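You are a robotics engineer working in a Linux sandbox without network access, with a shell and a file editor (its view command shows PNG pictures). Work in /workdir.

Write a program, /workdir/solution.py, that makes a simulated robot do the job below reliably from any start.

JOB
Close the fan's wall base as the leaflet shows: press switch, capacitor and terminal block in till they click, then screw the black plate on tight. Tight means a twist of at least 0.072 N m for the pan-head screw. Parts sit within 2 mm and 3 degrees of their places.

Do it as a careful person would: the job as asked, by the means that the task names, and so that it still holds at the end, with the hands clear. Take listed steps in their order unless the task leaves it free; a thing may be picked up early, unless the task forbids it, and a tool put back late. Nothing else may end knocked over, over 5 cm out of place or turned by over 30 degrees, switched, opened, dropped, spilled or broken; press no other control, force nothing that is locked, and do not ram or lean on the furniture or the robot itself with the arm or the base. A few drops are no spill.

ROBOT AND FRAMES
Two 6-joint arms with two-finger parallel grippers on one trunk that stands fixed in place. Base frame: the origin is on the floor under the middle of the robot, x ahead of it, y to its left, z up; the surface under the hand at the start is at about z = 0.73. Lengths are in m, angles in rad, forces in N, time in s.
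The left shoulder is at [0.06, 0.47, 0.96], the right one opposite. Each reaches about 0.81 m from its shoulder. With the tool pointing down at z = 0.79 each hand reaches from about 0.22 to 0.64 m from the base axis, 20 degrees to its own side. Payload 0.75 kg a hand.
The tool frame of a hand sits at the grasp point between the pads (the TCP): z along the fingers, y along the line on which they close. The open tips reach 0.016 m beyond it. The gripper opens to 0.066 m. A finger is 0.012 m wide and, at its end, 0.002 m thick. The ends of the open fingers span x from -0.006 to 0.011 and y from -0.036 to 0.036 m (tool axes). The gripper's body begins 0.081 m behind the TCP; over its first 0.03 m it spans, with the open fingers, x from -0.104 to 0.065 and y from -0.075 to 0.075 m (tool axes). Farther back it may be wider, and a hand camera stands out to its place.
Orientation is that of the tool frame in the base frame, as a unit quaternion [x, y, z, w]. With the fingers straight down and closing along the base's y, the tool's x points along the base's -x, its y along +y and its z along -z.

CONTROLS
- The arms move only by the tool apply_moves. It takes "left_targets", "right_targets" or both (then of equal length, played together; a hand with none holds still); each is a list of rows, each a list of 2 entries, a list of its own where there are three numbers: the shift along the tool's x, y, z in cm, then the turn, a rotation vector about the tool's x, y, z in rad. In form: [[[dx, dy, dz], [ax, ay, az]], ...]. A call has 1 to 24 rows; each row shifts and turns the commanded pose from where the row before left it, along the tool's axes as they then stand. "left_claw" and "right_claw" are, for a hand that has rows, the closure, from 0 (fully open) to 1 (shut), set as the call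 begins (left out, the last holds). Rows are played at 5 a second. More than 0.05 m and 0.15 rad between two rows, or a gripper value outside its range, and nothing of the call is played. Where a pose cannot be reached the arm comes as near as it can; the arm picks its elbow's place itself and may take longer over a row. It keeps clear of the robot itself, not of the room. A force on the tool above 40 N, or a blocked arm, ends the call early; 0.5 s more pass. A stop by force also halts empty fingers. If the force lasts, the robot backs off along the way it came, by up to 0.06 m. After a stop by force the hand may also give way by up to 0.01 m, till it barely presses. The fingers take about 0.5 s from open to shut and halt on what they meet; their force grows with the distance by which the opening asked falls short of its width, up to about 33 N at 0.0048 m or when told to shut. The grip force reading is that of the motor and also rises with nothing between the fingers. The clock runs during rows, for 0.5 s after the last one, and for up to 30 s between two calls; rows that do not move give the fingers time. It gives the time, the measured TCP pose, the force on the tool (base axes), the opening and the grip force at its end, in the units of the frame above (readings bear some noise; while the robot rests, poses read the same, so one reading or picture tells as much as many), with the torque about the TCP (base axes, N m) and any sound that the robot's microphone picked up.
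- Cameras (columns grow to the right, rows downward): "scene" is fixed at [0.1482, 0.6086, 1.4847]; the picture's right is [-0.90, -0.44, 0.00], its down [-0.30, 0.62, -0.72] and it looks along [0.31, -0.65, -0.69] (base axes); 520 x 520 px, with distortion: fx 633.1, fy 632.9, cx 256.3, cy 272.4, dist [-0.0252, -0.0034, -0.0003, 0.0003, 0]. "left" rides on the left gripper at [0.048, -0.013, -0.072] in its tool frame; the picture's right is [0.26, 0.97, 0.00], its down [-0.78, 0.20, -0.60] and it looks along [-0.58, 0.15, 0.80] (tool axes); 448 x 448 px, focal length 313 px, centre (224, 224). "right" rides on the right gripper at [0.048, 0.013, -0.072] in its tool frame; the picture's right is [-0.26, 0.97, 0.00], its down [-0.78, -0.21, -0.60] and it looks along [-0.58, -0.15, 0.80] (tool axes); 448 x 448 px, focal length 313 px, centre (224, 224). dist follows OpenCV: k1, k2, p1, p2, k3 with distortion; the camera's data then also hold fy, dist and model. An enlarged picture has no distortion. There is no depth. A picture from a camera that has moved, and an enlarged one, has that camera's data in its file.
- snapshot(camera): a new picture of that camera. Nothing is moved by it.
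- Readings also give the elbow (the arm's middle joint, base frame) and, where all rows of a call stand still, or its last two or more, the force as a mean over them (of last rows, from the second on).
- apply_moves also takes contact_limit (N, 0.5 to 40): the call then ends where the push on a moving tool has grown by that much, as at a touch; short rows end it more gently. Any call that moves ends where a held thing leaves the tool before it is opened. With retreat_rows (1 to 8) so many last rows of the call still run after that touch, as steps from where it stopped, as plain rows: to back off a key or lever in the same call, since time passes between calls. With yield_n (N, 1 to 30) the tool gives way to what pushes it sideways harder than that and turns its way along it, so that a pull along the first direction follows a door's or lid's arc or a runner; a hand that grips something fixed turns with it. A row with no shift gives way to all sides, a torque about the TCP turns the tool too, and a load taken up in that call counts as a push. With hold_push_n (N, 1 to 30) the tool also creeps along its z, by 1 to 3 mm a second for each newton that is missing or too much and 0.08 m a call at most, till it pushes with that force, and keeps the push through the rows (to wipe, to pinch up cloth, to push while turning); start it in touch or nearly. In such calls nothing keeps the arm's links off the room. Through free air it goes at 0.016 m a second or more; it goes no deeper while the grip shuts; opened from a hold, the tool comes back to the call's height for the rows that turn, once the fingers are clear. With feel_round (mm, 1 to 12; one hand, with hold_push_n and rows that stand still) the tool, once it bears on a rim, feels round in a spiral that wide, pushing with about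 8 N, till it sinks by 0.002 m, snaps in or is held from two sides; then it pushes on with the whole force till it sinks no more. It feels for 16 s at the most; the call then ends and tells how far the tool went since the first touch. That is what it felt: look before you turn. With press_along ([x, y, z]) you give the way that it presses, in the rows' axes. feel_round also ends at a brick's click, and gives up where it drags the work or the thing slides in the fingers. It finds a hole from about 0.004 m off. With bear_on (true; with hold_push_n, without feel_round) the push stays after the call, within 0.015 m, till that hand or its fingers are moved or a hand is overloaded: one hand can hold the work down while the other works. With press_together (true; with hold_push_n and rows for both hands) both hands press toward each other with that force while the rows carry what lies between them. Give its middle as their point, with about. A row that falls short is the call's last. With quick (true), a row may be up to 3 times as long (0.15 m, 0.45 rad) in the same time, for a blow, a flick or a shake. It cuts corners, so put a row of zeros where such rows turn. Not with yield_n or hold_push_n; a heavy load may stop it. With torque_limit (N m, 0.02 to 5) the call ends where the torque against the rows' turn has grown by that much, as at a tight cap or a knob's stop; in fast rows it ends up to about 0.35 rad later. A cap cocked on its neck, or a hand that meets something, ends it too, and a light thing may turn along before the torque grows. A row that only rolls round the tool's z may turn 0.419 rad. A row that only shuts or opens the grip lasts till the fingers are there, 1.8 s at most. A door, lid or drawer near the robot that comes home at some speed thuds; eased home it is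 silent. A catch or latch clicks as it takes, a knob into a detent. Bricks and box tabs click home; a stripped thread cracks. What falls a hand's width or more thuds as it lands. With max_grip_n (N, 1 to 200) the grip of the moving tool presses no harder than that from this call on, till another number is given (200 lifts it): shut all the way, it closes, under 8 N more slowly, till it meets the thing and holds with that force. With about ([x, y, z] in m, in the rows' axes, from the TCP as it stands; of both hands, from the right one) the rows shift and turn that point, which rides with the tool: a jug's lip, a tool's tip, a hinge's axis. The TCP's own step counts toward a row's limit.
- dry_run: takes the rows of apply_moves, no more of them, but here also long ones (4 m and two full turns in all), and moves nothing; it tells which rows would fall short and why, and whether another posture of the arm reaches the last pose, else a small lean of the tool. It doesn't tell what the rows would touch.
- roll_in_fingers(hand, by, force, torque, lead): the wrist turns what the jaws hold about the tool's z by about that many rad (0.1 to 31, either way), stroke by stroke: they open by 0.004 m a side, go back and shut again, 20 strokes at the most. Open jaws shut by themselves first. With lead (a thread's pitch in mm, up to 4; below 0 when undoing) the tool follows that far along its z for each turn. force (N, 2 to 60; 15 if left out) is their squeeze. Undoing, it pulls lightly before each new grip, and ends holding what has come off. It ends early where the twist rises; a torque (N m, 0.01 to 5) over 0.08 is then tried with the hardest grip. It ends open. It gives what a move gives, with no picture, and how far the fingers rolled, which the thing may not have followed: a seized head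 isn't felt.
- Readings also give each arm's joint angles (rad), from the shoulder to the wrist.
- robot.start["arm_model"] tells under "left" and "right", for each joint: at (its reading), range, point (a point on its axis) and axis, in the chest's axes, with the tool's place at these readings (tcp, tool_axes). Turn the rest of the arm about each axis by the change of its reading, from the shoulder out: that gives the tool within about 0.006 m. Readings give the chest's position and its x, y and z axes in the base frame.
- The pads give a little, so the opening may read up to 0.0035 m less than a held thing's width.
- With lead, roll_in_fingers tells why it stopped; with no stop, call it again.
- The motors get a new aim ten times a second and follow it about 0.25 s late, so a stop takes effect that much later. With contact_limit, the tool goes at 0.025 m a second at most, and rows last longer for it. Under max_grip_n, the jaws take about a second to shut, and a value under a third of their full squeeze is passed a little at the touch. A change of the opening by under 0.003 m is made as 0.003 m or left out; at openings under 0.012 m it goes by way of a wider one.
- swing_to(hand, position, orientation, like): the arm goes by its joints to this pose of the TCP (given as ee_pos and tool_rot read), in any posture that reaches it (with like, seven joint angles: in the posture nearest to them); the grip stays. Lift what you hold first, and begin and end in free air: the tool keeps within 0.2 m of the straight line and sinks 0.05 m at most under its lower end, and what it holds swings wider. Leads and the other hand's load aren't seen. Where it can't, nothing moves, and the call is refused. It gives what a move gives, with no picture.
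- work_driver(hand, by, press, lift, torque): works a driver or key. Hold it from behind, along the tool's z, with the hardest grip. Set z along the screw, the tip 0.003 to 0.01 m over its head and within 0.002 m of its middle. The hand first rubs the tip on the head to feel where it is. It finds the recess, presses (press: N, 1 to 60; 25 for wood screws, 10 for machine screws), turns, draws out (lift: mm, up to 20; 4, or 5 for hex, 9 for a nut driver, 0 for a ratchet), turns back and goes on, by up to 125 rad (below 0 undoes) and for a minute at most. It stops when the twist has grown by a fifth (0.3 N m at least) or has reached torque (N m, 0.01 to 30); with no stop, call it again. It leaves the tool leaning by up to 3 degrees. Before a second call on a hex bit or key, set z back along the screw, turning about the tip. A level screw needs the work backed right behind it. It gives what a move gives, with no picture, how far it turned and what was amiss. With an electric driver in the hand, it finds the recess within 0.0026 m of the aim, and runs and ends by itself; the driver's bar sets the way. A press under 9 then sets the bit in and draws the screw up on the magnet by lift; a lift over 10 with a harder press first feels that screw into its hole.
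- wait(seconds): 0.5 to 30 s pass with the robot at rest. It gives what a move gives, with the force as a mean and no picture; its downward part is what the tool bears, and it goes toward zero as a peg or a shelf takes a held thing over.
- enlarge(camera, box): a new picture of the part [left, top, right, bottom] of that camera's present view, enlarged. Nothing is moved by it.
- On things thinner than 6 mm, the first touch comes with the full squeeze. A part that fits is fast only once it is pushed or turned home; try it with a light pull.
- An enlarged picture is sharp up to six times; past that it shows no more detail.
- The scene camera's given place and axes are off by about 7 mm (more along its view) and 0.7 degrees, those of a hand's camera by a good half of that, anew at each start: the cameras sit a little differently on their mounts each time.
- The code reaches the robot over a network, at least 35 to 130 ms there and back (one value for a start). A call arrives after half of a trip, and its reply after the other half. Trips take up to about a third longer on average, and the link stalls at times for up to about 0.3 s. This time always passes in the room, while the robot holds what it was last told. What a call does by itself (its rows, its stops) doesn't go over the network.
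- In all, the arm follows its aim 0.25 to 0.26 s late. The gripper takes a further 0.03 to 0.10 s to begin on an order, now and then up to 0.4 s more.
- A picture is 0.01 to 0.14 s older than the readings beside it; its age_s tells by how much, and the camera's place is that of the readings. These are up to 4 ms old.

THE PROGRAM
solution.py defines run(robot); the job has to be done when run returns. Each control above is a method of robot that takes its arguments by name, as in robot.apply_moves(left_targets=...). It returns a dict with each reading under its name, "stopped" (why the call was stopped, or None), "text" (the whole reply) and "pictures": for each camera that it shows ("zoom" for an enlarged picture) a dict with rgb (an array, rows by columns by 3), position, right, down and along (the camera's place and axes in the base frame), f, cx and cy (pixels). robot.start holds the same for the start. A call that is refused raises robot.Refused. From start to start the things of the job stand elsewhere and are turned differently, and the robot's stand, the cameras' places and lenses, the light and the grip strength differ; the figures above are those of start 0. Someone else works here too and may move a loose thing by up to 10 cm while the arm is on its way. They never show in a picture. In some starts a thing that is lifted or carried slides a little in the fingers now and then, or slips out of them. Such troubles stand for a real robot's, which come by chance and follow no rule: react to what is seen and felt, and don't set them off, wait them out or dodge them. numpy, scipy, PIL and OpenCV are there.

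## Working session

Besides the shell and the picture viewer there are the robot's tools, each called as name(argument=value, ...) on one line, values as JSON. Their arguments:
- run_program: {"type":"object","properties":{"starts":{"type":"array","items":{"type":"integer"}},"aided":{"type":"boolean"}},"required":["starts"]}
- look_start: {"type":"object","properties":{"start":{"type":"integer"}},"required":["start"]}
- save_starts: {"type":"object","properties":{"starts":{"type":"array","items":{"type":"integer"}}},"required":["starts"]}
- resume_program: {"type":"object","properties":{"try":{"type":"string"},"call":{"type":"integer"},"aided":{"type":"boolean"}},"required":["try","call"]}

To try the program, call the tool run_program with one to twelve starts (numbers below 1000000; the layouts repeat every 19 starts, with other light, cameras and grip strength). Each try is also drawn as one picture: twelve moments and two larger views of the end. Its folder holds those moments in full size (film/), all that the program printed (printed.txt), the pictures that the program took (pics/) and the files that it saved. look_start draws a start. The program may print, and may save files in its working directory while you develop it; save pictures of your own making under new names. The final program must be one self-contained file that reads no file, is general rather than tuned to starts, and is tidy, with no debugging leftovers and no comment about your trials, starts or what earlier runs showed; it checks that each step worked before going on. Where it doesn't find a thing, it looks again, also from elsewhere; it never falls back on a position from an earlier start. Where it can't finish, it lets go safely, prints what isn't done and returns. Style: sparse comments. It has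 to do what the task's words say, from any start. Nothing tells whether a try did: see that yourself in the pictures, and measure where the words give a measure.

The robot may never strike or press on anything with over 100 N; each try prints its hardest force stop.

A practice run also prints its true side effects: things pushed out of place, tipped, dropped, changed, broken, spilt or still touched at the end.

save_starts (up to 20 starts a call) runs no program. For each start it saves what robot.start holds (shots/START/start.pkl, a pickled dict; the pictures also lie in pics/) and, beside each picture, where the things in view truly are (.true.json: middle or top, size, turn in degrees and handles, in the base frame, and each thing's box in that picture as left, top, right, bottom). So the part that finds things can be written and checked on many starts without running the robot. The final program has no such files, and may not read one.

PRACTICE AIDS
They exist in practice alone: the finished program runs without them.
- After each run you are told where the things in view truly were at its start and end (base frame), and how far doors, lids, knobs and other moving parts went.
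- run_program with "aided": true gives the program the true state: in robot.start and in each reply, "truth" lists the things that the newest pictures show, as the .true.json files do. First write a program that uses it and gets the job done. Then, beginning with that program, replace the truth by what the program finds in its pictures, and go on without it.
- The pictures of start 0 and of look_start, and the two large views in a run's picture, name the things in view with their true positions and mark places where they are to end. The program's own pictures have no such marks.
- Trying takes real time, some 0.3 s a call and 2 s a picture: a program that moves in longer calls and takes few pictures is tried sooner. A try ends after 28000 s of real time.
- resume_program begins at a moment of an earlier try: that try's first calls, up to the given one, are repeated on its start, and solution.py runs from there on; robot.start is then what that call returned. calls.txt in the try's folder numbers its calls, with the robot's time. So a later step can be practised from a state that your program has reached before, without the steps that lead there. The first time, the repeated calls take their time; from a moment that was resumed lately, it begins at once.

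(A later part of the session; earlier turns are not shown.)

```bash
cd /workdir && cat runs/034_start12/out.txt | cut -c1-200
```

```text
grip 0 0.017 0.1
    1 [0.11 0.05 7.48] [3.8, -3.9, -1.4] gap 16.6
    2 [-0.96  0.48  5.31] [-1.0, 0.8, 1.6] gap 16.6
    3 [-1.42  0.83  4.09] [0.5, -2.5, 2.8] gap 16.6
    4 [-1.93  1.44  2.91] [1.1, -3.6, 5.4] gap 17.0
grip 200 0.008 33.4
    3 [-0.25 -0.3   7.03] [-3.5, 2.5, 6.4] gap 7.8
    6 [-0.22 -0.43  6.91] [-3.1, 2.6, 8.4] gap 7.8
    9 [-0.13 -0.43  6.92] [-1.8, 1.2, 11.1] gap 7.8
    12 [-0.03 -0.43  6.84] [0.6, -2.0, 15.2] gap 7.8
    15 [-0.13 -0.42  6.83] [-0.5, -1.3, 15.5] gap 7.8
    18 [-0.13 -0.42  6.83] [-1.0, -0.4, 17.7] gap 7.8
    21 [-0.03 -0.43  6.61] [0.3, -0.8, 17.8] gap 7.8
    24 [-0.06 -0.42  6.65] [-0.2, -0.2, 19.7] gap 7.8
    27 [-0.02 -0.37  6.62] [-1.7, -0.2, 22.5] gap 7.8
    30 [-0.03 -0.45  6.53] [2.5, -3.0, 23.5] gap 7.8
    33 [-0.03 -0.36  6.53] [-0.8, -1.4, 25.0] gap 7.8
    36 [-0.03 -0.36  6.53] [-0.1, -1.7, 25.5] gap 7.8
    39 [-0.04 -0.29  6.45] [3.3, -3.6, 31.0] gap 7.8
    42 [-0.16 -0.32  6.44] [1.5, -2.7, 30.4] gap 7.8
grip 200 0.007 33.0
    3 [ 0.83 -0.7   7.86] [0.8, -2.8, 7.9] gap 7.4
    6 [ 0.87 -0.68  7.87] [0.1, -0.8, 9.8] gap 7.4
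    9 [ 0.9  -0.72  7.75] [-1.7, 1.6, 10.1] gap 7.4
    12 [ 0.85 -0.66  7.77] [1.3, -1.3, 11.8] gap 7.4
    15 [ 0.85 -0.57  7.68] [-2.2, 1.1, 13.4] gap 7.4
    18 [ 0.72 -0.61  7.66] [-1.1, 1.9, 14.3] gap 7.4
    21 [ 0.78 -0.63  7.55] [3.2, -4.3, 18.0] gap 7.4
    24 [ 0.7  -0.65  7.52] [2.8, -3.7, 20.0] gap 7.4
    27 [ 0.78 -0.58  7.52] [1.2, -1.5, 21.0] gap 7.4
    30 [ 0.38 -0.44  7.41] [-2.5, 0.9, 23.5] gap 7.4
    33 [ 0.27 -0.44  7.23] [3.6, -4.7, 27.4] gap 7.4
    36 [ 0.27 -0.34  7.13] [2.9, -4.2, 28.3] gap 7.4
    39 [ 0.16 -0.37  7.14] [2.3, -2.2, 27.7] gap 7.4
    42 [ 0.07 -0.37  7.04] [2.7, -3.3, 30.6] gap 7.4
grip 200 0.008 33.0
    3 [0.19 0.24 6.16] [-1.0, 1.9, 5.6] gap 7.8
    6 [0.19 0.14 6.08] [1.3, -2.7, 10.5] gap 7.8
    9 [-0.02  0.38  6.08] [-1.9, 1.3, 9.5] gap 7.8
    12 [0.1  0.33 6.06] [2.4, -3.1, 14.1] gap 7.8
    15 [0.1  0.36 5.98] [2.5, -2.6, 15.9] gap 7.8
    18 [-0.04  0.41  6.  ] [-2.5, 2.0, 16.3] gap 7.8
    21 [-0.02  0.47  5.93] [-2.0, 3.2, 18.4] gap 7.8
    24 [0.   0.36 6.3 ] [2.7, -3.2, 21.6] gap 7.8
    27 [-0.    0.48  6.2 ] [-0.8, 1.1, 21.9] gap 7.8
    30 [-0.07  0.52  5.81] [-0.6, 0.0, 23.7] gap 7.8
    33 [-0.07  0.72  5.62] [3.6, -3.3, 24.0] gap 7.8
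    36 [-0.44  0.55  4.71] [4.1, -4.9, 25.1] gap 7.8
    39 [-0.81  0.47  2.56] [0.7, -3.2, 24.1] gap 7.8
grip 16 0.008 20.1
    3 [ 0.21 -0.17  6.34] [-0.7, 0.6, 8.7] gap 7.8
    6 [ 0.33 -0.04  6.25] [-4.8, 4.2, 9.4] gap 7.8
    9 [0.11 0.2  6.25] [-2.3, 2.4, 10.4] gap 7.8
    12 [-0.03  0.33  6.29] [-1.7, 1.5, 11.9] gap 8.1
    15 [0.08 0.59 5.53] [3.3, -5.2, 12.6] gap 8.1
    18 [-0.17  0.71  4.26] [1.4, -2.5, 14.1] gap 8.1
    21 [-0.53  0.66  2.97] [0.4, -1.3, 12.9] gap 7.8
end 100 953.3
```

```bash
cd /workdir && wc -l lib/*.py && ls tmp runs
```

```text
  117 lib/a_geom.py
  147 lib/b_arm.py
  285 lib/c_vision.py
   66 lib/d_things.py
  147 lib/d_types.py
   80 lib/e_world.py
  295 lib/f_rig.py
  141 lib/g_bench.py
  144 lib/h_hand.py
  112 lib/i_plate.py
  100 lib/j_job.py
   53 lib/z_dev.py
 1687 total
runs:
002_start0
003_start0
004_start0
005_start0
006_start1
006_start7
007_start1
008_start12
009_start1
009_start12
009_start2
010_start12
011_start0
011_start12
011_start2
012_start12
013_start12
014_start12
015_start12
016_start12
017_start12
018_start12
018_start2
019_start12
020_start12
021_start12
022_start12
023_start12
024_start12
025_start12
026_start12
027_start12
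028_start12
029_start12
030_start12
031_start12
032_start12
033_start12
034_start12

tmp:
S.py
a.png
a5.py
a5b.py
b.png
ba.pkl
ba.py
cal.py
ds.py
dv.py
e1.py
e2.py
e3.py
e4.py
e5.py
e6.py
f1.py
f2.py
f3.py
f4.py
free.pkl
hv.pkl
ld.py
lst.py
m_left_0.png
m_left_1.png
m_left_2.png
m_left_3.png
m_right_0.png
m_right_1.png
m_right_2.png
m_right_3.png
m_scene_0.png
m_scene_1.png
m_scene_2.png
m_scene_3.png
meas.py
mont.py
out.png
pv.pkl
recal.py
t1.py
t10.py
t11.py
t12.py
t13.py
t14.py
t15.py
t16.py
t17.py
t18.py
t19.py
t2.py
t20.py
t21.py
t22.py
t23.py
t24.py
t25.py
t26.py
t3.py
t4.py
t5.py
t6.py
t7.py
t8.py
t9.py
v1.py
v2.py
v3.py
x1.py
x2.py
x3.py
x4.py
x5.py
x6.py
x7.py
x8.py
x9.py
```

```bash
cd /workdir && cat lib/a_geom.py lib/b_arm.py lib/c_vision.py
```

```text
"""Closes the fan's wall base: three parts pressed in, the plate laid on and screwed tight."""
import itertools

import cv2
import numpy as np
from scipy.linalg import block_diag
from scipy.spatial.transform import Rotation

MM = 1e-3
DEG = np.pi / 180
X, Y, Z = np.eye(3)
TABLE = 0.73


class Trouble(Exception):
    """A step that did not work."""


# Geometry

def rot(v):
    return cv2.Rodrigues(np.asarray(v, float))[0]


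def frame(p=(0, 0, 0), R=np.eye(3)):
    T = np.eye(4)
    T[:3, :3], T[:3, 3] = R, p
    return T


def flat_frame(x, y, yaw=0.0, z=TABLE):
    return frame((x, y, z), rot(Z * yaw))


def from_twist(x):
    return frame(x[:3], rot(x[3:]))


def twist(T):
    return np.r_[T[:3, 3], Rotation.from_matrix(T[:3, :3]).as_rotvec()]


def inv(T):
    return np.linalg.inv(T)


def carry(T, points):
    return np.asarray(points) @ np.swapaxes(T[..., :3, :3], -1, -2) + (T[:3, 3] if T.ndim == 2 else T[:, None, :3, 3])


def moved(T, by):
    T = T.copy()
    T[..., :3, 3] += by
    return T


def blend(A, B, share):
    return A @ from_twist(twist(inv(A) @ B) * share)


def yaw_of(T):
    return np.arctan2(T[1, 0], T[0, 0])


def norm(v):
    return np.linalg.norm(v, axis=-1)


def unit(v):
    return v / (norm(v)[..., None] + 1e-12)


def angle(a, b):
    return np.arccos(np.clip((unit(a) * unit(b)).sum(-1), -1, 1))


def wrap(a):
    return (a + np.pi) % (2 * np.pi) - np.pi


def heading(a):
    return np.array([np.cos(a), np.sin(a), 0.0])


def box(xs, ys, zs):
    """Corners of a box given in mm."""
    return np.array(list(itertools.product(xs, ys, zs))) * MM


def drum(radius, zs, x=0, y=0, n=24):
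    """Corners of an upright cylinder given in mm."""
    a = np.arange(n) * 2 * np.pi / n
    return np.vstack([np.c_[x + radius * np.cos(a), y + radius * np.sin(a), np.full(n, z)] for z in zs]) * MM


def line(a, b, n):
    """Points and tangents along a straight edge given in mm."""
    a, b = np.array(a) * MM, np.array(b) * MM
    return np.c_[a + (b - a) * ((np.arange(n) + 0.5) / n)[:, None], np.tile(unit(b - a), (n, 1))]


def arc(centre, radius, n, start=0.0, end=2 * np.pi):
    a = start + (end - start) * (np.arange(n) + 0.5) / n
    return np.c_[(centre + radius * np.c_[np.cos(a), np.sin(a), 0 * a]) * MM, -np.sin(a), np.cos(a), 0 * a]


def outline(corners, n):
    return np.vstack([line(a, b, n) for a, b in zip(corners, np.roll(corners, -1, 0))])


def oblong(x, y, z, half_x, half_y, n):
    return outline([(x + a * half_x, y + b * half_y, z) for a, b in ((1, -1), (1, 1), (-1, 1), (-1, -1))], n)


def reverse(edges):
    return edges * [1, 1, 1, -1, -1, -1]

# The arms

LOW = np.array([-3.054, -1.815, 0.42, -3.054, 0.25, -3.054])
HIGH = np.array([3.054, 1.2217, 3.1067, 3.054, 2.199, 3.054])
STIFFNESS = np.array([200, 360, 330, 105, 100, 25.0])
SAG = np.array([0, 2.8, 3.0, 9.5, 9.8, 18]) * 1e-3
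STICTION = np.array([5.2, 8, 9.7, 2.6, 2.8, 4]) * 1e-3
UPPER_ARM, FOREARM, HAND = np.array([0.05955, 0, 0.3]), 0.3, 0.1997
MOUNTS = {"left": (0.0483, -0.0128, -0.0729, -0.5440, -0.4187, 1.2639),
          "right": (0.0483, 0.0128, -0.0726, -0.4487, -0.5825, 1.7595)}
WIDEST = 0.066
LIMB_POINTS = 9
TIP = np.array([3.7, 0, 15.4]) * MM
DOWN = np.diag([-1.0, 1, -1])


def leaning(toward, lean, roll=0.0):
    """Tool axes: pointing down, leaning toward a heading, rolled about the fingers."""
    return rot(Z * toward) @ rot(-Y * lean) @ DOWN @ rot(Z * roll)


class Arm:
    """Kinematics and servo model of one arm. Its joint vectors are the motors' readings."""

    def __init__(self, side, start):
        self.side = side
        self.sign = -1.0 if side == "left" else 1.0
        self.shoulder = np.array(start["chest position"]) + (0.06, -0.47 * self.sign, 0)
        self.mount = from_twist(np.array(MOUNTS[side]))
        self.errors = np.r_[np.zeros(13), 0.2 * self.sign, 0, -3.3 * self.sign, -0.8, 0, 0] * 1e-3
        self.white, self.f = np.ones(3, np.float32), start["pictures"][side]["f"]
        self.trim, self.lead = np.zeros((3, 6)), np.zeros(6)
        self.held = None
        self.read(start)
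        self.command = self.q.copy()

    def chain(self, q):
        """Joint axes, points on them and the tool's pose."""
        R, p = np.eye(3), self.shoulder
        axes, points = [], []
        links = (0 * Z, UPPER_ARM, FOREARM * Z, 0 * Z, 0 * Z, HAND * Z)
        for a, axis, link in zip(q, (self.sign * Z, Y, Y, self.sign * Z, Y, self.sign * Z), links):
            axes.append(R @ axis)
            points.append(p)
            R = R @ rot(axis * a)
            p = p + R @ link
        return np.array(axes), np.array(points), frame(p, R)

    def jacobian(self, q, point=(0, 0, 0)):
        axes, points, T = self.chain(q)
        return np.c_[np.cross(axes, carry(T, point) - points), axes].T

    def weight(self, q):
        """Gravity's torque on each joint."""
        axes, p, T = self.chain(q)
        mass = np.array([0, 0.79, 0.32, 0.41, 0.115, 0.6])
        centres = np.array([p[0], p[1] + 0.68 * (p[2] - p[1]), p[2] + 0.35 * (p[3] - p[2]), p[2] + 0.84 * (p[3] - p[2]),
                            p[3] + 0.047 * T[:3, 2], carry(T, (-0.022, 0, -0.09))])
        moment = np.cumsum((mass[:, None] * centres)[::-1], 0)[::-1] - np.cumsum(mass[::-1])[::-1, None] * p
        return -9.81 * (moment[:, 1] * axes[:, 0] - moment[:, 0] * axes[:, 1])

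    def solve(self, T):
        """True joint angles for one or many poses, NaN beyond reach."""
        R = T[..., :3, :3]
        w = T[..., :3, 3] - HAND * R[..., 2] - self.shoulder - self.errors[18] * Z
        a, b, crank = norm(UPPER_ARM), FOREARM, np.arctan2(UPPER_ARM[0], UPPER_ARM[2])
        cosine = ((w ** 2).sum(-1) - a * a - b * b) / (2 * a * b)
        bend = np.arccos(np.where(abs(cosine) <= 1, cosine, np.nan))
        pan = np.arctan2(w[..., 1], w[..., 0])
        rise = np.arctan2(norm(w[..., :2]), w[..., 2]) - np.arctan2(b * np.sin(bend), a + b * np.cos(bend))
        pitch = rise + bend
        along = np.stack([np.cos(pan) * np.sin(pitch), np.sin(pan) * np.sin(pitch), np.cos(pitch)], -1)
        across = np.stack([-np.sin(pan), np.cos(pan), 0 * pan], -1)
        M = np.stack([np.cross(across, along), across, along], -2) @ R
        return np.stack([self.sign * pan, rise - crank, bend + crank, self.sign * np.arctan2(M[..., 1, 2], M[..., 0, 2]),
                         np.arccos(np.clip(M[..., 2, 2], -1, 1)), self.sign * np.arctan2(M[..., 2, 1], -M[..., 2, 0])], -1)

    def slack(self, T):
        """How far the poses lie from the nearest joint limit; negative beyond reach."""
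        q = self.solve(T) - self.errors[:6]
        return np.nan_to_num(np.minimum(q - LOW, HIGH - q).min(-1), nan=-1.0)

    def joints(self, T):
        if self.slack(T) < 0:
            raise Trouble(f"a place is beyond the {self.side} arm's reach")
        q = self.solve(T)
        return q - self.errors[:6] - self.errors[6:12] * self.weight(q - self.errors[:6])

    def pose(self, q=None, errors=None):
        """Where the tool truly is at these readings."""
        q = self.q if q is None else q
        e = self.errors if errors is None else errors
        return moved(self.chain(q + e[:6] + e[6:12] * self.weight(q))[2], e[18] * Z)

    def limbs(self, q):
        """Points along the middle of the forearm and the wrist."""
        _, p, T = self.chain(q + self.errors[:6])
        return np.vstack([np.linspace(p[2], p[3], LIMB_POINTS - 2), p[3] + np.outer([0.04, 0.08], T[:3, 2])])

    def lens(self, errors=None):
        return moved(from_twist((self.errors if errors is None else errors)[12:18]) @ moved(self.mount, -TIP), TIP)

    def read(self, reply):
        """Take the coarse joint readings and sharpen them with the tool's reading."""
        q = np.delete(reply[self.side + "_joint angles"], 2)
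        T = self.chain(q)[2]
        turn = (Rotation.from_quat(reply[self.side + "_tool_rot"]) * Rotation.from_matrix(T[:3, :3].T)).as_rotvec()
        weights = np.repeat([8, 0.5], 3)
        miss = np.r_[reply[self.side + "_ee_pos"] - T[:3, 3], turn] * weights
        J = self.jacobian(q) * weights[:, None]
        self.q = q + np.linalg.solve(J.T @ J + np.eye(6), J.T @ miss)
        self.gap = reply[self.side + "_finger_gap"]
        self.squeeze = reply[self.side + "_gripper_force"]

    def band(self, q):
        """How far a command leads each joint before friction lets it move."""
        return STICTION + np.array([0, 0.9e-3, 0, 0, 0, 0]) * abs(self.weight(q))

    def aim(self, q, way):
        """The command under which the joints come to rest at q, each arriving the given way."""
        return q - SAG * self.weight(q) + way * self.band(q) + self.trim[way.astype(int), np.arange(6)]

    def rows_to(self, command):
        """How many rows it takes to get to a command."""
        if np.array_equal(command[:5], self.command[:5]):
            return 1 + int(abs(command[5] - self.command[5]) / 0.4)
        step = twist(inv(self.chain(self.command)[2]) @ self.chain(command)[2])
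        return 1 + int(max(norm(step[:3]) / 0.04, norm(step[3:]) / 0.12))

    def shift_for(self, step, point):
        """The plain shift of the command that carries a point of the tool by a small step."""
        slope, J, band = np.linalg.inv(self.jacobian(self.command))[:, :3], self.jacobian(self.q, point), self.band(self.q)
        best = step
        for pitch in (1.2, 0.4, 0.12):
            shifts = best + pitch * MM * np.array(list(itertools.product(range(-7, 8), repeat=3)))
            lead = self.lead + shifts @ slope.T
            going = (lead - np.clip(lead, -band, band)) @ J.T
            cost = norm(going[:, :3] - step) + 0.012 * norm(going[:, 3:]) + 0.03 * norm(shifts - step)
            best = shifts[cost.argmin()]
        return best

    def learn(self, q, way):
        """Trim the servo model by what the last free move fell short."""
        miss = np.clip(q - self.q, -0.006, 0.006)
        self.trim[way.astype(int), np.arange(6)] += 0.7 * miss * (way != 0)
        self.trim = np.clip(self.trim, -0.012, 0.012)

# Pictures

def sample(image, uv):
    flat = np.asarray(uv, np.float32).reshape(-1, 2)
    grid = np.vstack([flat, np.zeros((512 - len(flat) % 512, 2), np.float32)]).reshape(-1, 512, 2)
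    values = cv2.remap(image, grid, None, cv2.INTER_LINEAR, borderMode=cv2.BORDER_REPLICATE)
    return values.reshape((-1,) + image.shape[2:])[:len(flat)].reshape(uv.shape[:-1] + image.shape[2:])


def blur(image, sigma):
    return cv2.GaussianBlur(image, (0, 0), sigma)


def finger_sections(gap, side):
    """Corners of a finger's cross-sections, from its tip to its root, in the tool's frame."""
    sections = ((15.4, -1.2, 8.6, 0, 2.4), (-25, -16, 16.8, 4, 19.8), (-42, -22, 21, 6, 27), (-50, -25, 27, 6.5, 29),
                (-58, -27, 28, 7, 30), (-81, -24, 22, 8, 32))
    return np.array([box((x0, x1), side * (np.array((y0, y1)) + gap / 2 / MM), (z,)) for z, x0, x1, y0, y1 in sections])


TONES = {
    "light": lambda r, g, b, level: (b / level) ** 1.3,
    "dark": lambda r, g, b, level: -((r + g + b) / 3 / level) ** 1.3,
    "grey": lambda r, g, b, level: np.clip(np.log((b + 12) / (r + 12)), -0.45, -0.05) * 2.5,
    "yellow": lambda r, g, b, level: (r + g - 2.8 * b) / 2 / level,
    "blue": lambda r, g, b, level: (b - r) / level,
    "any": lambda r, g, b, level: np.log(np.dstack([r + 20, b + 20, ((b + 15) / (r + 15)) ** 1.5])) * 0.6,
}


class View:
    """A picture with its camera's pose."""

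    def __init__(self, picture, pose, white=1.0):
        self.rgb = picture["rgb"].astype(np.float32) / white
        self.size = len(self.rgb)
        self.f = picture["f"]
        self.centre = np.array([picture["cx"], picture["cy"]]) - 0.5
        self.pose = pose
        self.hidden = np.zeros(self.rgb.shape[:2], np.uint8)
        self.tones = {}

    def tone(self, name):
        if name not in self.tones:
            self.tones[name] = TONES[name](*cv2.split(blur(self.rgb, 0.8)), blur(self.rgb.mean(2), 9) + 15)
        return self.tones[name]

    def detail(self, points):
        """How sharply the picture changes at some points."""
        if "detail" not in self.tones:
            scale = self.scale(points.mean(0)) * MM
            slope = np.gradient(blur(self.tone("any"), 0.2 * scale), axis=(0, 1))
            self.tones["detail"] = blur(np.minimum(np.sqrt(np.square(slope).sum((0, 3))) * scale, 0.5), 0.7 * scale)
        return sample(self.tones["detail"], self.project(points))

    def local(self, points):
        return (points - self.pose[:3, 3]) @ self.pose[:3, :3]

    def project(self, points):
        v = self.local(points)
        return self.centre + self.f * v[..., :2] / np.maximum(v[..., 2:], 0.004)

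    def scale(self, point):
        """Pixels per metre at a point."""
        return self.f / max(self.local(point)[2], 0.01)

    def rays(self, uv):
        v = (np.asarray(uv) - self.centre) / self.f
        return np.concatenate([v, np.ones(v.shape[:-1] + (1,))], -1) @ self.pose[:3, :3].T

    def on_level(self, uv, z):
        rays = self.rays(uv)
        return self.pose[:3, 3] + rays * (z - self.pose[2, 3]) / np.minimum(rays[..., 2:], -1e-3)

    def mask(self, solids, grow=0):
        mask = np.zeros_like(self.hidden)
        for corners in solids:
            uv = np.clip(self.project(corners), -2e4, 2e4)
            cv2.fillConvexPoly(mask, cv2.convexHull(np.round(uv * 8).astype(np.int32)), 1, shift=3)
        if grow >= 1:
            mask = cv2.dilate(mask, cv2.getStructuringElement(cv2.MORPH_ELLIPSE, (2 * int(grow) + 1,) * 2))
        return mask

    def hide_fingers(self, tool, gap, margin):
        pieces = [carry(tool, s[i:i + 2].reshape(-1, 3))
                  for s in (finger_sections(gap, -1), finger_sections(gap, 1)) for i in range(4)]
        self.hidden = self.mask(pieces, 2 + min(margin * self.f / 0.09, 25))

    def shows(self, uv, border=1):
        inside = (uv.min(-1) >= border) & (uv.max(-1) < self.size - 1 - border)
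        u = np.clip(uv, 0, self.size - 1).astype(int)
        return inside & (self.hidden[u[..., 1], u[..., 0]] == 0)

    def find_edges(self, points, tangents, tone, reach):
        """Where, across each edge, the tone rises most toward its left; with normals and strengths."""
        uv = self.project(points)
        along = unit(self.project(points + 1e-4 * tangents) - uv)
        normal = np.c_[along[:, 1], -along[:, 0]]
        steps = np.linspace(-reach - 1, reach + 1, int(min(4 * reach, 40)) + 5)
        across = uv[:, None] + normal[:, None] * steps[:, None]
        profile = sum(sample(self.tone(tone), across + k * along[:, None]) for k in (-1.2, 0, 1.2)) / 3
        spacing = steps[1] - steps[0]
        rise, steps = (profile[:, 2:] - profile[:, :-2]) / (2 * spacing), steps[1:-1]
        rise = norm(rise) if rise.ndim == 3 else rise
        peaks = (rise[:, 1:-1] >= rise[:, 2:]) & (rise[:, 1:-1] >= rise[:, :-2])
        k = np.argmax(peaks * rise[:, 1:-1] * np.exp(-0.5 * (steps[1:-1] / reach) ** 2), 1) + 1
        i = np.arange(len(k))
        a, b, c = rise[i, k - 1], rise[i, k], rise[i, k + 1]
        offset = steps[k] + spacing * np.clip(0.5 * (a - c) / np.minimum(a - 2 * b + c, -1e-9), -1, 1)
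        found = uv + normal * offset[:, None]
        return found, normal, b * peaks[i, k - 1] * self.shows(found)


def fit(edges, views, T, spread, reaches, guess=None, floor=0.025):
    """Fit a model's pose to the edges in some views.

    edges(view, T) lists (tone, points and tangents in the model's frame); spread is the covariance of T, as a twist
    in that frame; reaches are the search widths in m. Gives the pose, its information and the share of edges met.
    """
    first, prior = T, np.linalg.inv(spread)
    T = T if guess is None else guess
    information, share = np.zeros((6, 6)), 0.0
    for reach in reaches:
        matches, total = [], 0
        for view in views:
            for tone, E in edges(view, T):
                E = E[view.shows(view.project(carry(T, E[:, :3])), 3)]
                if len(E):
                    points = carry(T, E[:, :3])
                    pixels = max(1.5, reach * view.scale(points.mean(0)))
                    found, normal, strength = view.find_edges(points, E[:, 3:] @ T[:3, :3].T, tone, pixels)
                    ok = strength > floor
                    matches.append((view, E[ok, :3], found[ok], normal[ok], pixels))
                    total += len(E)
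        if total < 8:
            return T, np.zeros((6, 6)), 0.0
        for _ in range(3):
            information, gradient, met = np.zeros((6, 6)), np.zeros(6), 0
            for view, P, found, normal, pixels in matches:
                v = view.local(carry(T, P))
                miss = ((view.centre + view.f * v[:, :2] / v[:, 2:] - found) * normal).sum(1)
                pull = np.c_[normal, -(normal * v[:, :2]).sum(1) / v[:, 2]] * view.f / v[:, 2:]
                pull = pull @ view.pose[:3, :3].T @ T[:3, :3]
                J = np.c_[pull, np.cross(P, pull)]
                weight = 1 / (1 + (3 * miss / pixels) ** 2) ** 1.5 / (0.5 * pixels) ** 2
                information += J.T @ (J * weight[:, None])
                gradient += J.T @ (miss * weight)
                met += (abs(miss) < 0.6 * pixels).sum()
            T = T @ from_twist(-np.linalg.solve(information + prior, gradient + prior @ twist(inv(first) @ T)))
        share = met / total
    return T, information, share


def spread_of(shift, turn):
    return np.diag(np.r_[np.ones(3) * shift, np.ones(3) * turn] ** 2)


def spread_along(T, axes, sigmas):
    """The spread of a pose, given along the axes of another frame."""
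    R = block_diag(*[T[:3, :3].T @ axes[:3, :3]] * 2)
    return R @ np.diag(sigmas) ** 2 @ R.T


def finger_edges(gap):
    edges = []
    for side in (-1, 1):
        corners = np.array([(16.8, 19.7, -25), (8.8, 2.9, 14.2), (7.6, -0.1, 15.35), (-0.2, -0.1, 15.4),
                            (-1.85, 0.1, 13.6), (-23.2, 6.13, -45)])
        corners = (corners + Y * gap / 2 / MM) * (1, side, 1)
        E = np.vstack([line(corners[0], corners[1], 24), line(corners[2], corners[3], 12), line(corners[4], corners[5], 36)])
        edges.append(E if side > 0 else reverse(E))
    return np.vstack(edges)


def match_fingers(view, edges):
    """The shift of the tool under which its fingers' outline lies best on a view's edges."""
    tone = blur(view.tone("dark"), 1.5)
    steps = np.arange(-9, 9.1, 0.9) * MM
    shifts = np.array(list(itertools.product(steps, repeat=3)))
    uv = view.project(edges[::2, :3] + shifts[:, None])
    along = unit(view.project(edges[::2, :3] + 1e-4 * edges[::2, 3:]) - view.project(edges[::2, :3]))
    normal = 2 * np.c_[along[:, 1], -along[:, 0]]
    rise = np.clip(sample(tone, uv + normal) - sample(tone, uv - normal), -0.3, 0.3)
    return frame(shifts[np.argmax((rise * view.shows(uv)).sum(1))])


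def silhouette(view, T, solids, spacing=5):
    """Each convex solid's share of the outline of their union, as edges in the model's frame."""
    hulls = []
    for corners in solids:
        uv = view.project(carry(T, corners))
        order = cv2.convexHull(uv.astype(np.float32), clockwise=True, returnPoints=False)[:, 0]
        hulls.append((corners[order], uv[order]))
    edges = []
    for i, (corners, uv) in enumerate(hulls):
        run = np.r_[0, np.cumsum(norm(np.roll(uv, -1, 0) - uv))]
        at = np.arange(spacing / 2, min(run[-1], 4000), spacing)
        k = np.searchsorted(run, at) - 1
        side = (np.roll(corners, -1, 0) - corners)[k]
        points = corners[k] + side * ((at - run[k]) / (run[k + 1] - run[k]))[:, None]
        seen, keep = view.project(carry(T, points)), np.ones(len(at), bool)
        for _, other in hulls[:i] + hulls[i + 1:]:
            along = unit(np.roll(other, -1, 0) - other)
            keep &= ((seen[:, None] - other) * np.c_[along[:, 1], -along[:, 0]]).sum(-1).min(1) < -1
        edges.append(np.c_[points, unit(side)][keep])
    return edges


def overhead(view, centre, half, pitch):
    """Pixels of a view under a level square grid: rows run along y, columns along x."""
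    steps = np.arange(-half, half + pitch / 2, pitch)
    points = np.stack(np.broadcast_arrays(steps[None], steps[:, None], 0.0), -1) + centre
    return points, view.project(points)


def match_level(view, solids, tone, poses, top, window, pitch=2 * MM):
    """Slide each pose level through a window; gives the one whose outline lies best on edges, and its score."""
    best, half, n = (0.0, poses[0]), window + 0.17, int(window / pitch)
    for z in {round(T[2, 3], 4) for T in poses}:
        centre = np.r_[poses[0][:2, 3], z + top]
        points, uv = overhead(view, centre, half, pitch)
        image = blur(sample(view.tone(tone), uv), 1.2)
        seen = cv2.erode(view.shows(uv).astype(np.uint8), np.ones((5, 5)))
        slope = np.stack(np.gradient(image)[::-1], -1) * seen[..., None]
        slope /= norm(slope)[..., None] + 0.04
        for T in (T for T in poses if round(T[2, 3], 4) == z):
            E = np.vstack(silhouette(view, T, solids, 8 * MM * view.scale(centre)))
            a, b = (view.on_level(view.project(carry(T, E[:, :3] + k * E[:, 3:])), centre[2]) for k in (0, MM))
            cells = np.clip(np.round((a - points[0, 0])[:, :2] / pitch), n, len(image) - n - 1).astype(int)
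            inward = unit(np.cross(Z, b - a))[:, :2].astype(np.float32)
            score = sum(slope[v - n:v + n + 1, u - n:u + n + 1] @ w for (u, v), w in zip(cells, inward)) / len(E)
            v, u = np.unravel_index(score.argmax(), score.shape)
            if score.max() > best[0]:
                best = score.max(), moved(T, np.array([u - n, v - n, 0]) * pitch)
    return best[1], best[0]


def edge_maps(view, tone, centre, pitch, half):
    """How plainly the tone rises in each of 16 directions, on a grid of pixels round a point."""
    step = pitch * view.scale(centre)
    uv = view.project(centre) + step * np.dstack(np.meshgrid(*[np.arange(-half, half + 1)] * 2))
    image = np.atleast_3d(sample(blur(view.tone(tone), 0.6 * step), uv))
    slope = np.stack(np.gradient(image, axis=(0, 1))[::-1], -1)
    size, seen = np.sqrt((slope ** 2).sum((2, 3))), cv2.erode(view.shows(uv).astype(np.uint8), np.ones((3, 3)))
    maps = []
    for a in np.arange(16) * np.pi / 8:
        rise = slope @ heading(a)[:2]
        rise = norm(rise) if image.shape[2] > 1 else np.maximum(rise[..., 0], 0)
        plain = np.where(seen, (rise / (size + 1e-6)) ** 6 * size / (size + 0.05), 0.3)
        maps.append(blur(plain.astype(np.float32), 0.7))
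    return maps


def match(views, edges, poses, size, window, pitch):
    """Shift each pose through a window; gives the scores and the poses that lie best on the views' edges, best first."""
    centre, n = poses[0][:3, 3], int(norm(np.array(window)) / pitch) + 1
    half = n + int(size / pitch)
    shifts = np.stack(np.meshgrid(*[np.arange(-w, w + 1e-6, 1.5 * pitch) for w in window]), -1).reshape(-1, 3)
    totals = np.zeros((len(poses), len(shifts)), np.float32)
    for view in views:
        maps, origin, step = {}, view.project(centre), pitch * view.scale(centre)
        column, row = np.clip(np.round((view.project(centre + shifts) - origin) / step) + n, 0, 2 * n).astype(int).T
        for T, total in zip(poses, totals):
            score, count = np.zeros((2 * n + 1,) * 2, np.float32), 0
            for tone, E in edges(view, T):
                if tone not in maps:
                    maps[tone] = edge_maps(view, tone, centre, pitch, half)
                a, b = (view.project(carry(T, E[:, :3] + k * E[:, 3:])) for k in (0, 1e-4))
                ways = np.round(np.arctan2(a[:, 0] - b[:, 0], b[:, 1] - a[:, 1]) * 8 / np.pi).astype(int)
                for (u, v), way in zip(np.clip(np.round((a - origin) / step) + half, n, 2 * half - n).astype(int), ways):
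                    score += maps[tone][way % 16][v - n:v + n + 1, u - n:u + n + 1]
                count += len(E)
            total += cv2.dilate(score, np.ones((3, 3)))[row, column] / (count + 4) / len(views)
    best = [(total.max(), moved(T, shifts[total.argmax()])) for T, total in zip(poses, totals)]
    return sorted(best, key=lambda item: -item[0])


def blobs(view, tone, sigma, floor, covered):
    """Pixels where a tone stands out from its surroundings, the strongest first."""
    image, seen = view.tone(tone), (1 - (view.hidden | covered)).astype(np.float32)
    near, far = (blur(image * seen, s) / (blur(seen, s) + 0.01) for s in (sigma, 2.5 * sigma))
    response = (near - far) * (blur(seen, sigma) > 0.7)
    v, u = np.nonzero((response > floor) & (response == cv2.dilate(response, np.ones((int(3 * sigma) | 1,) * 2))))
    log("blobs", tone, np.sort(response[v, u])[::-1][:8])  # dbg
    return np.c_[u, v][np.argsort(-response[v, u])]
```

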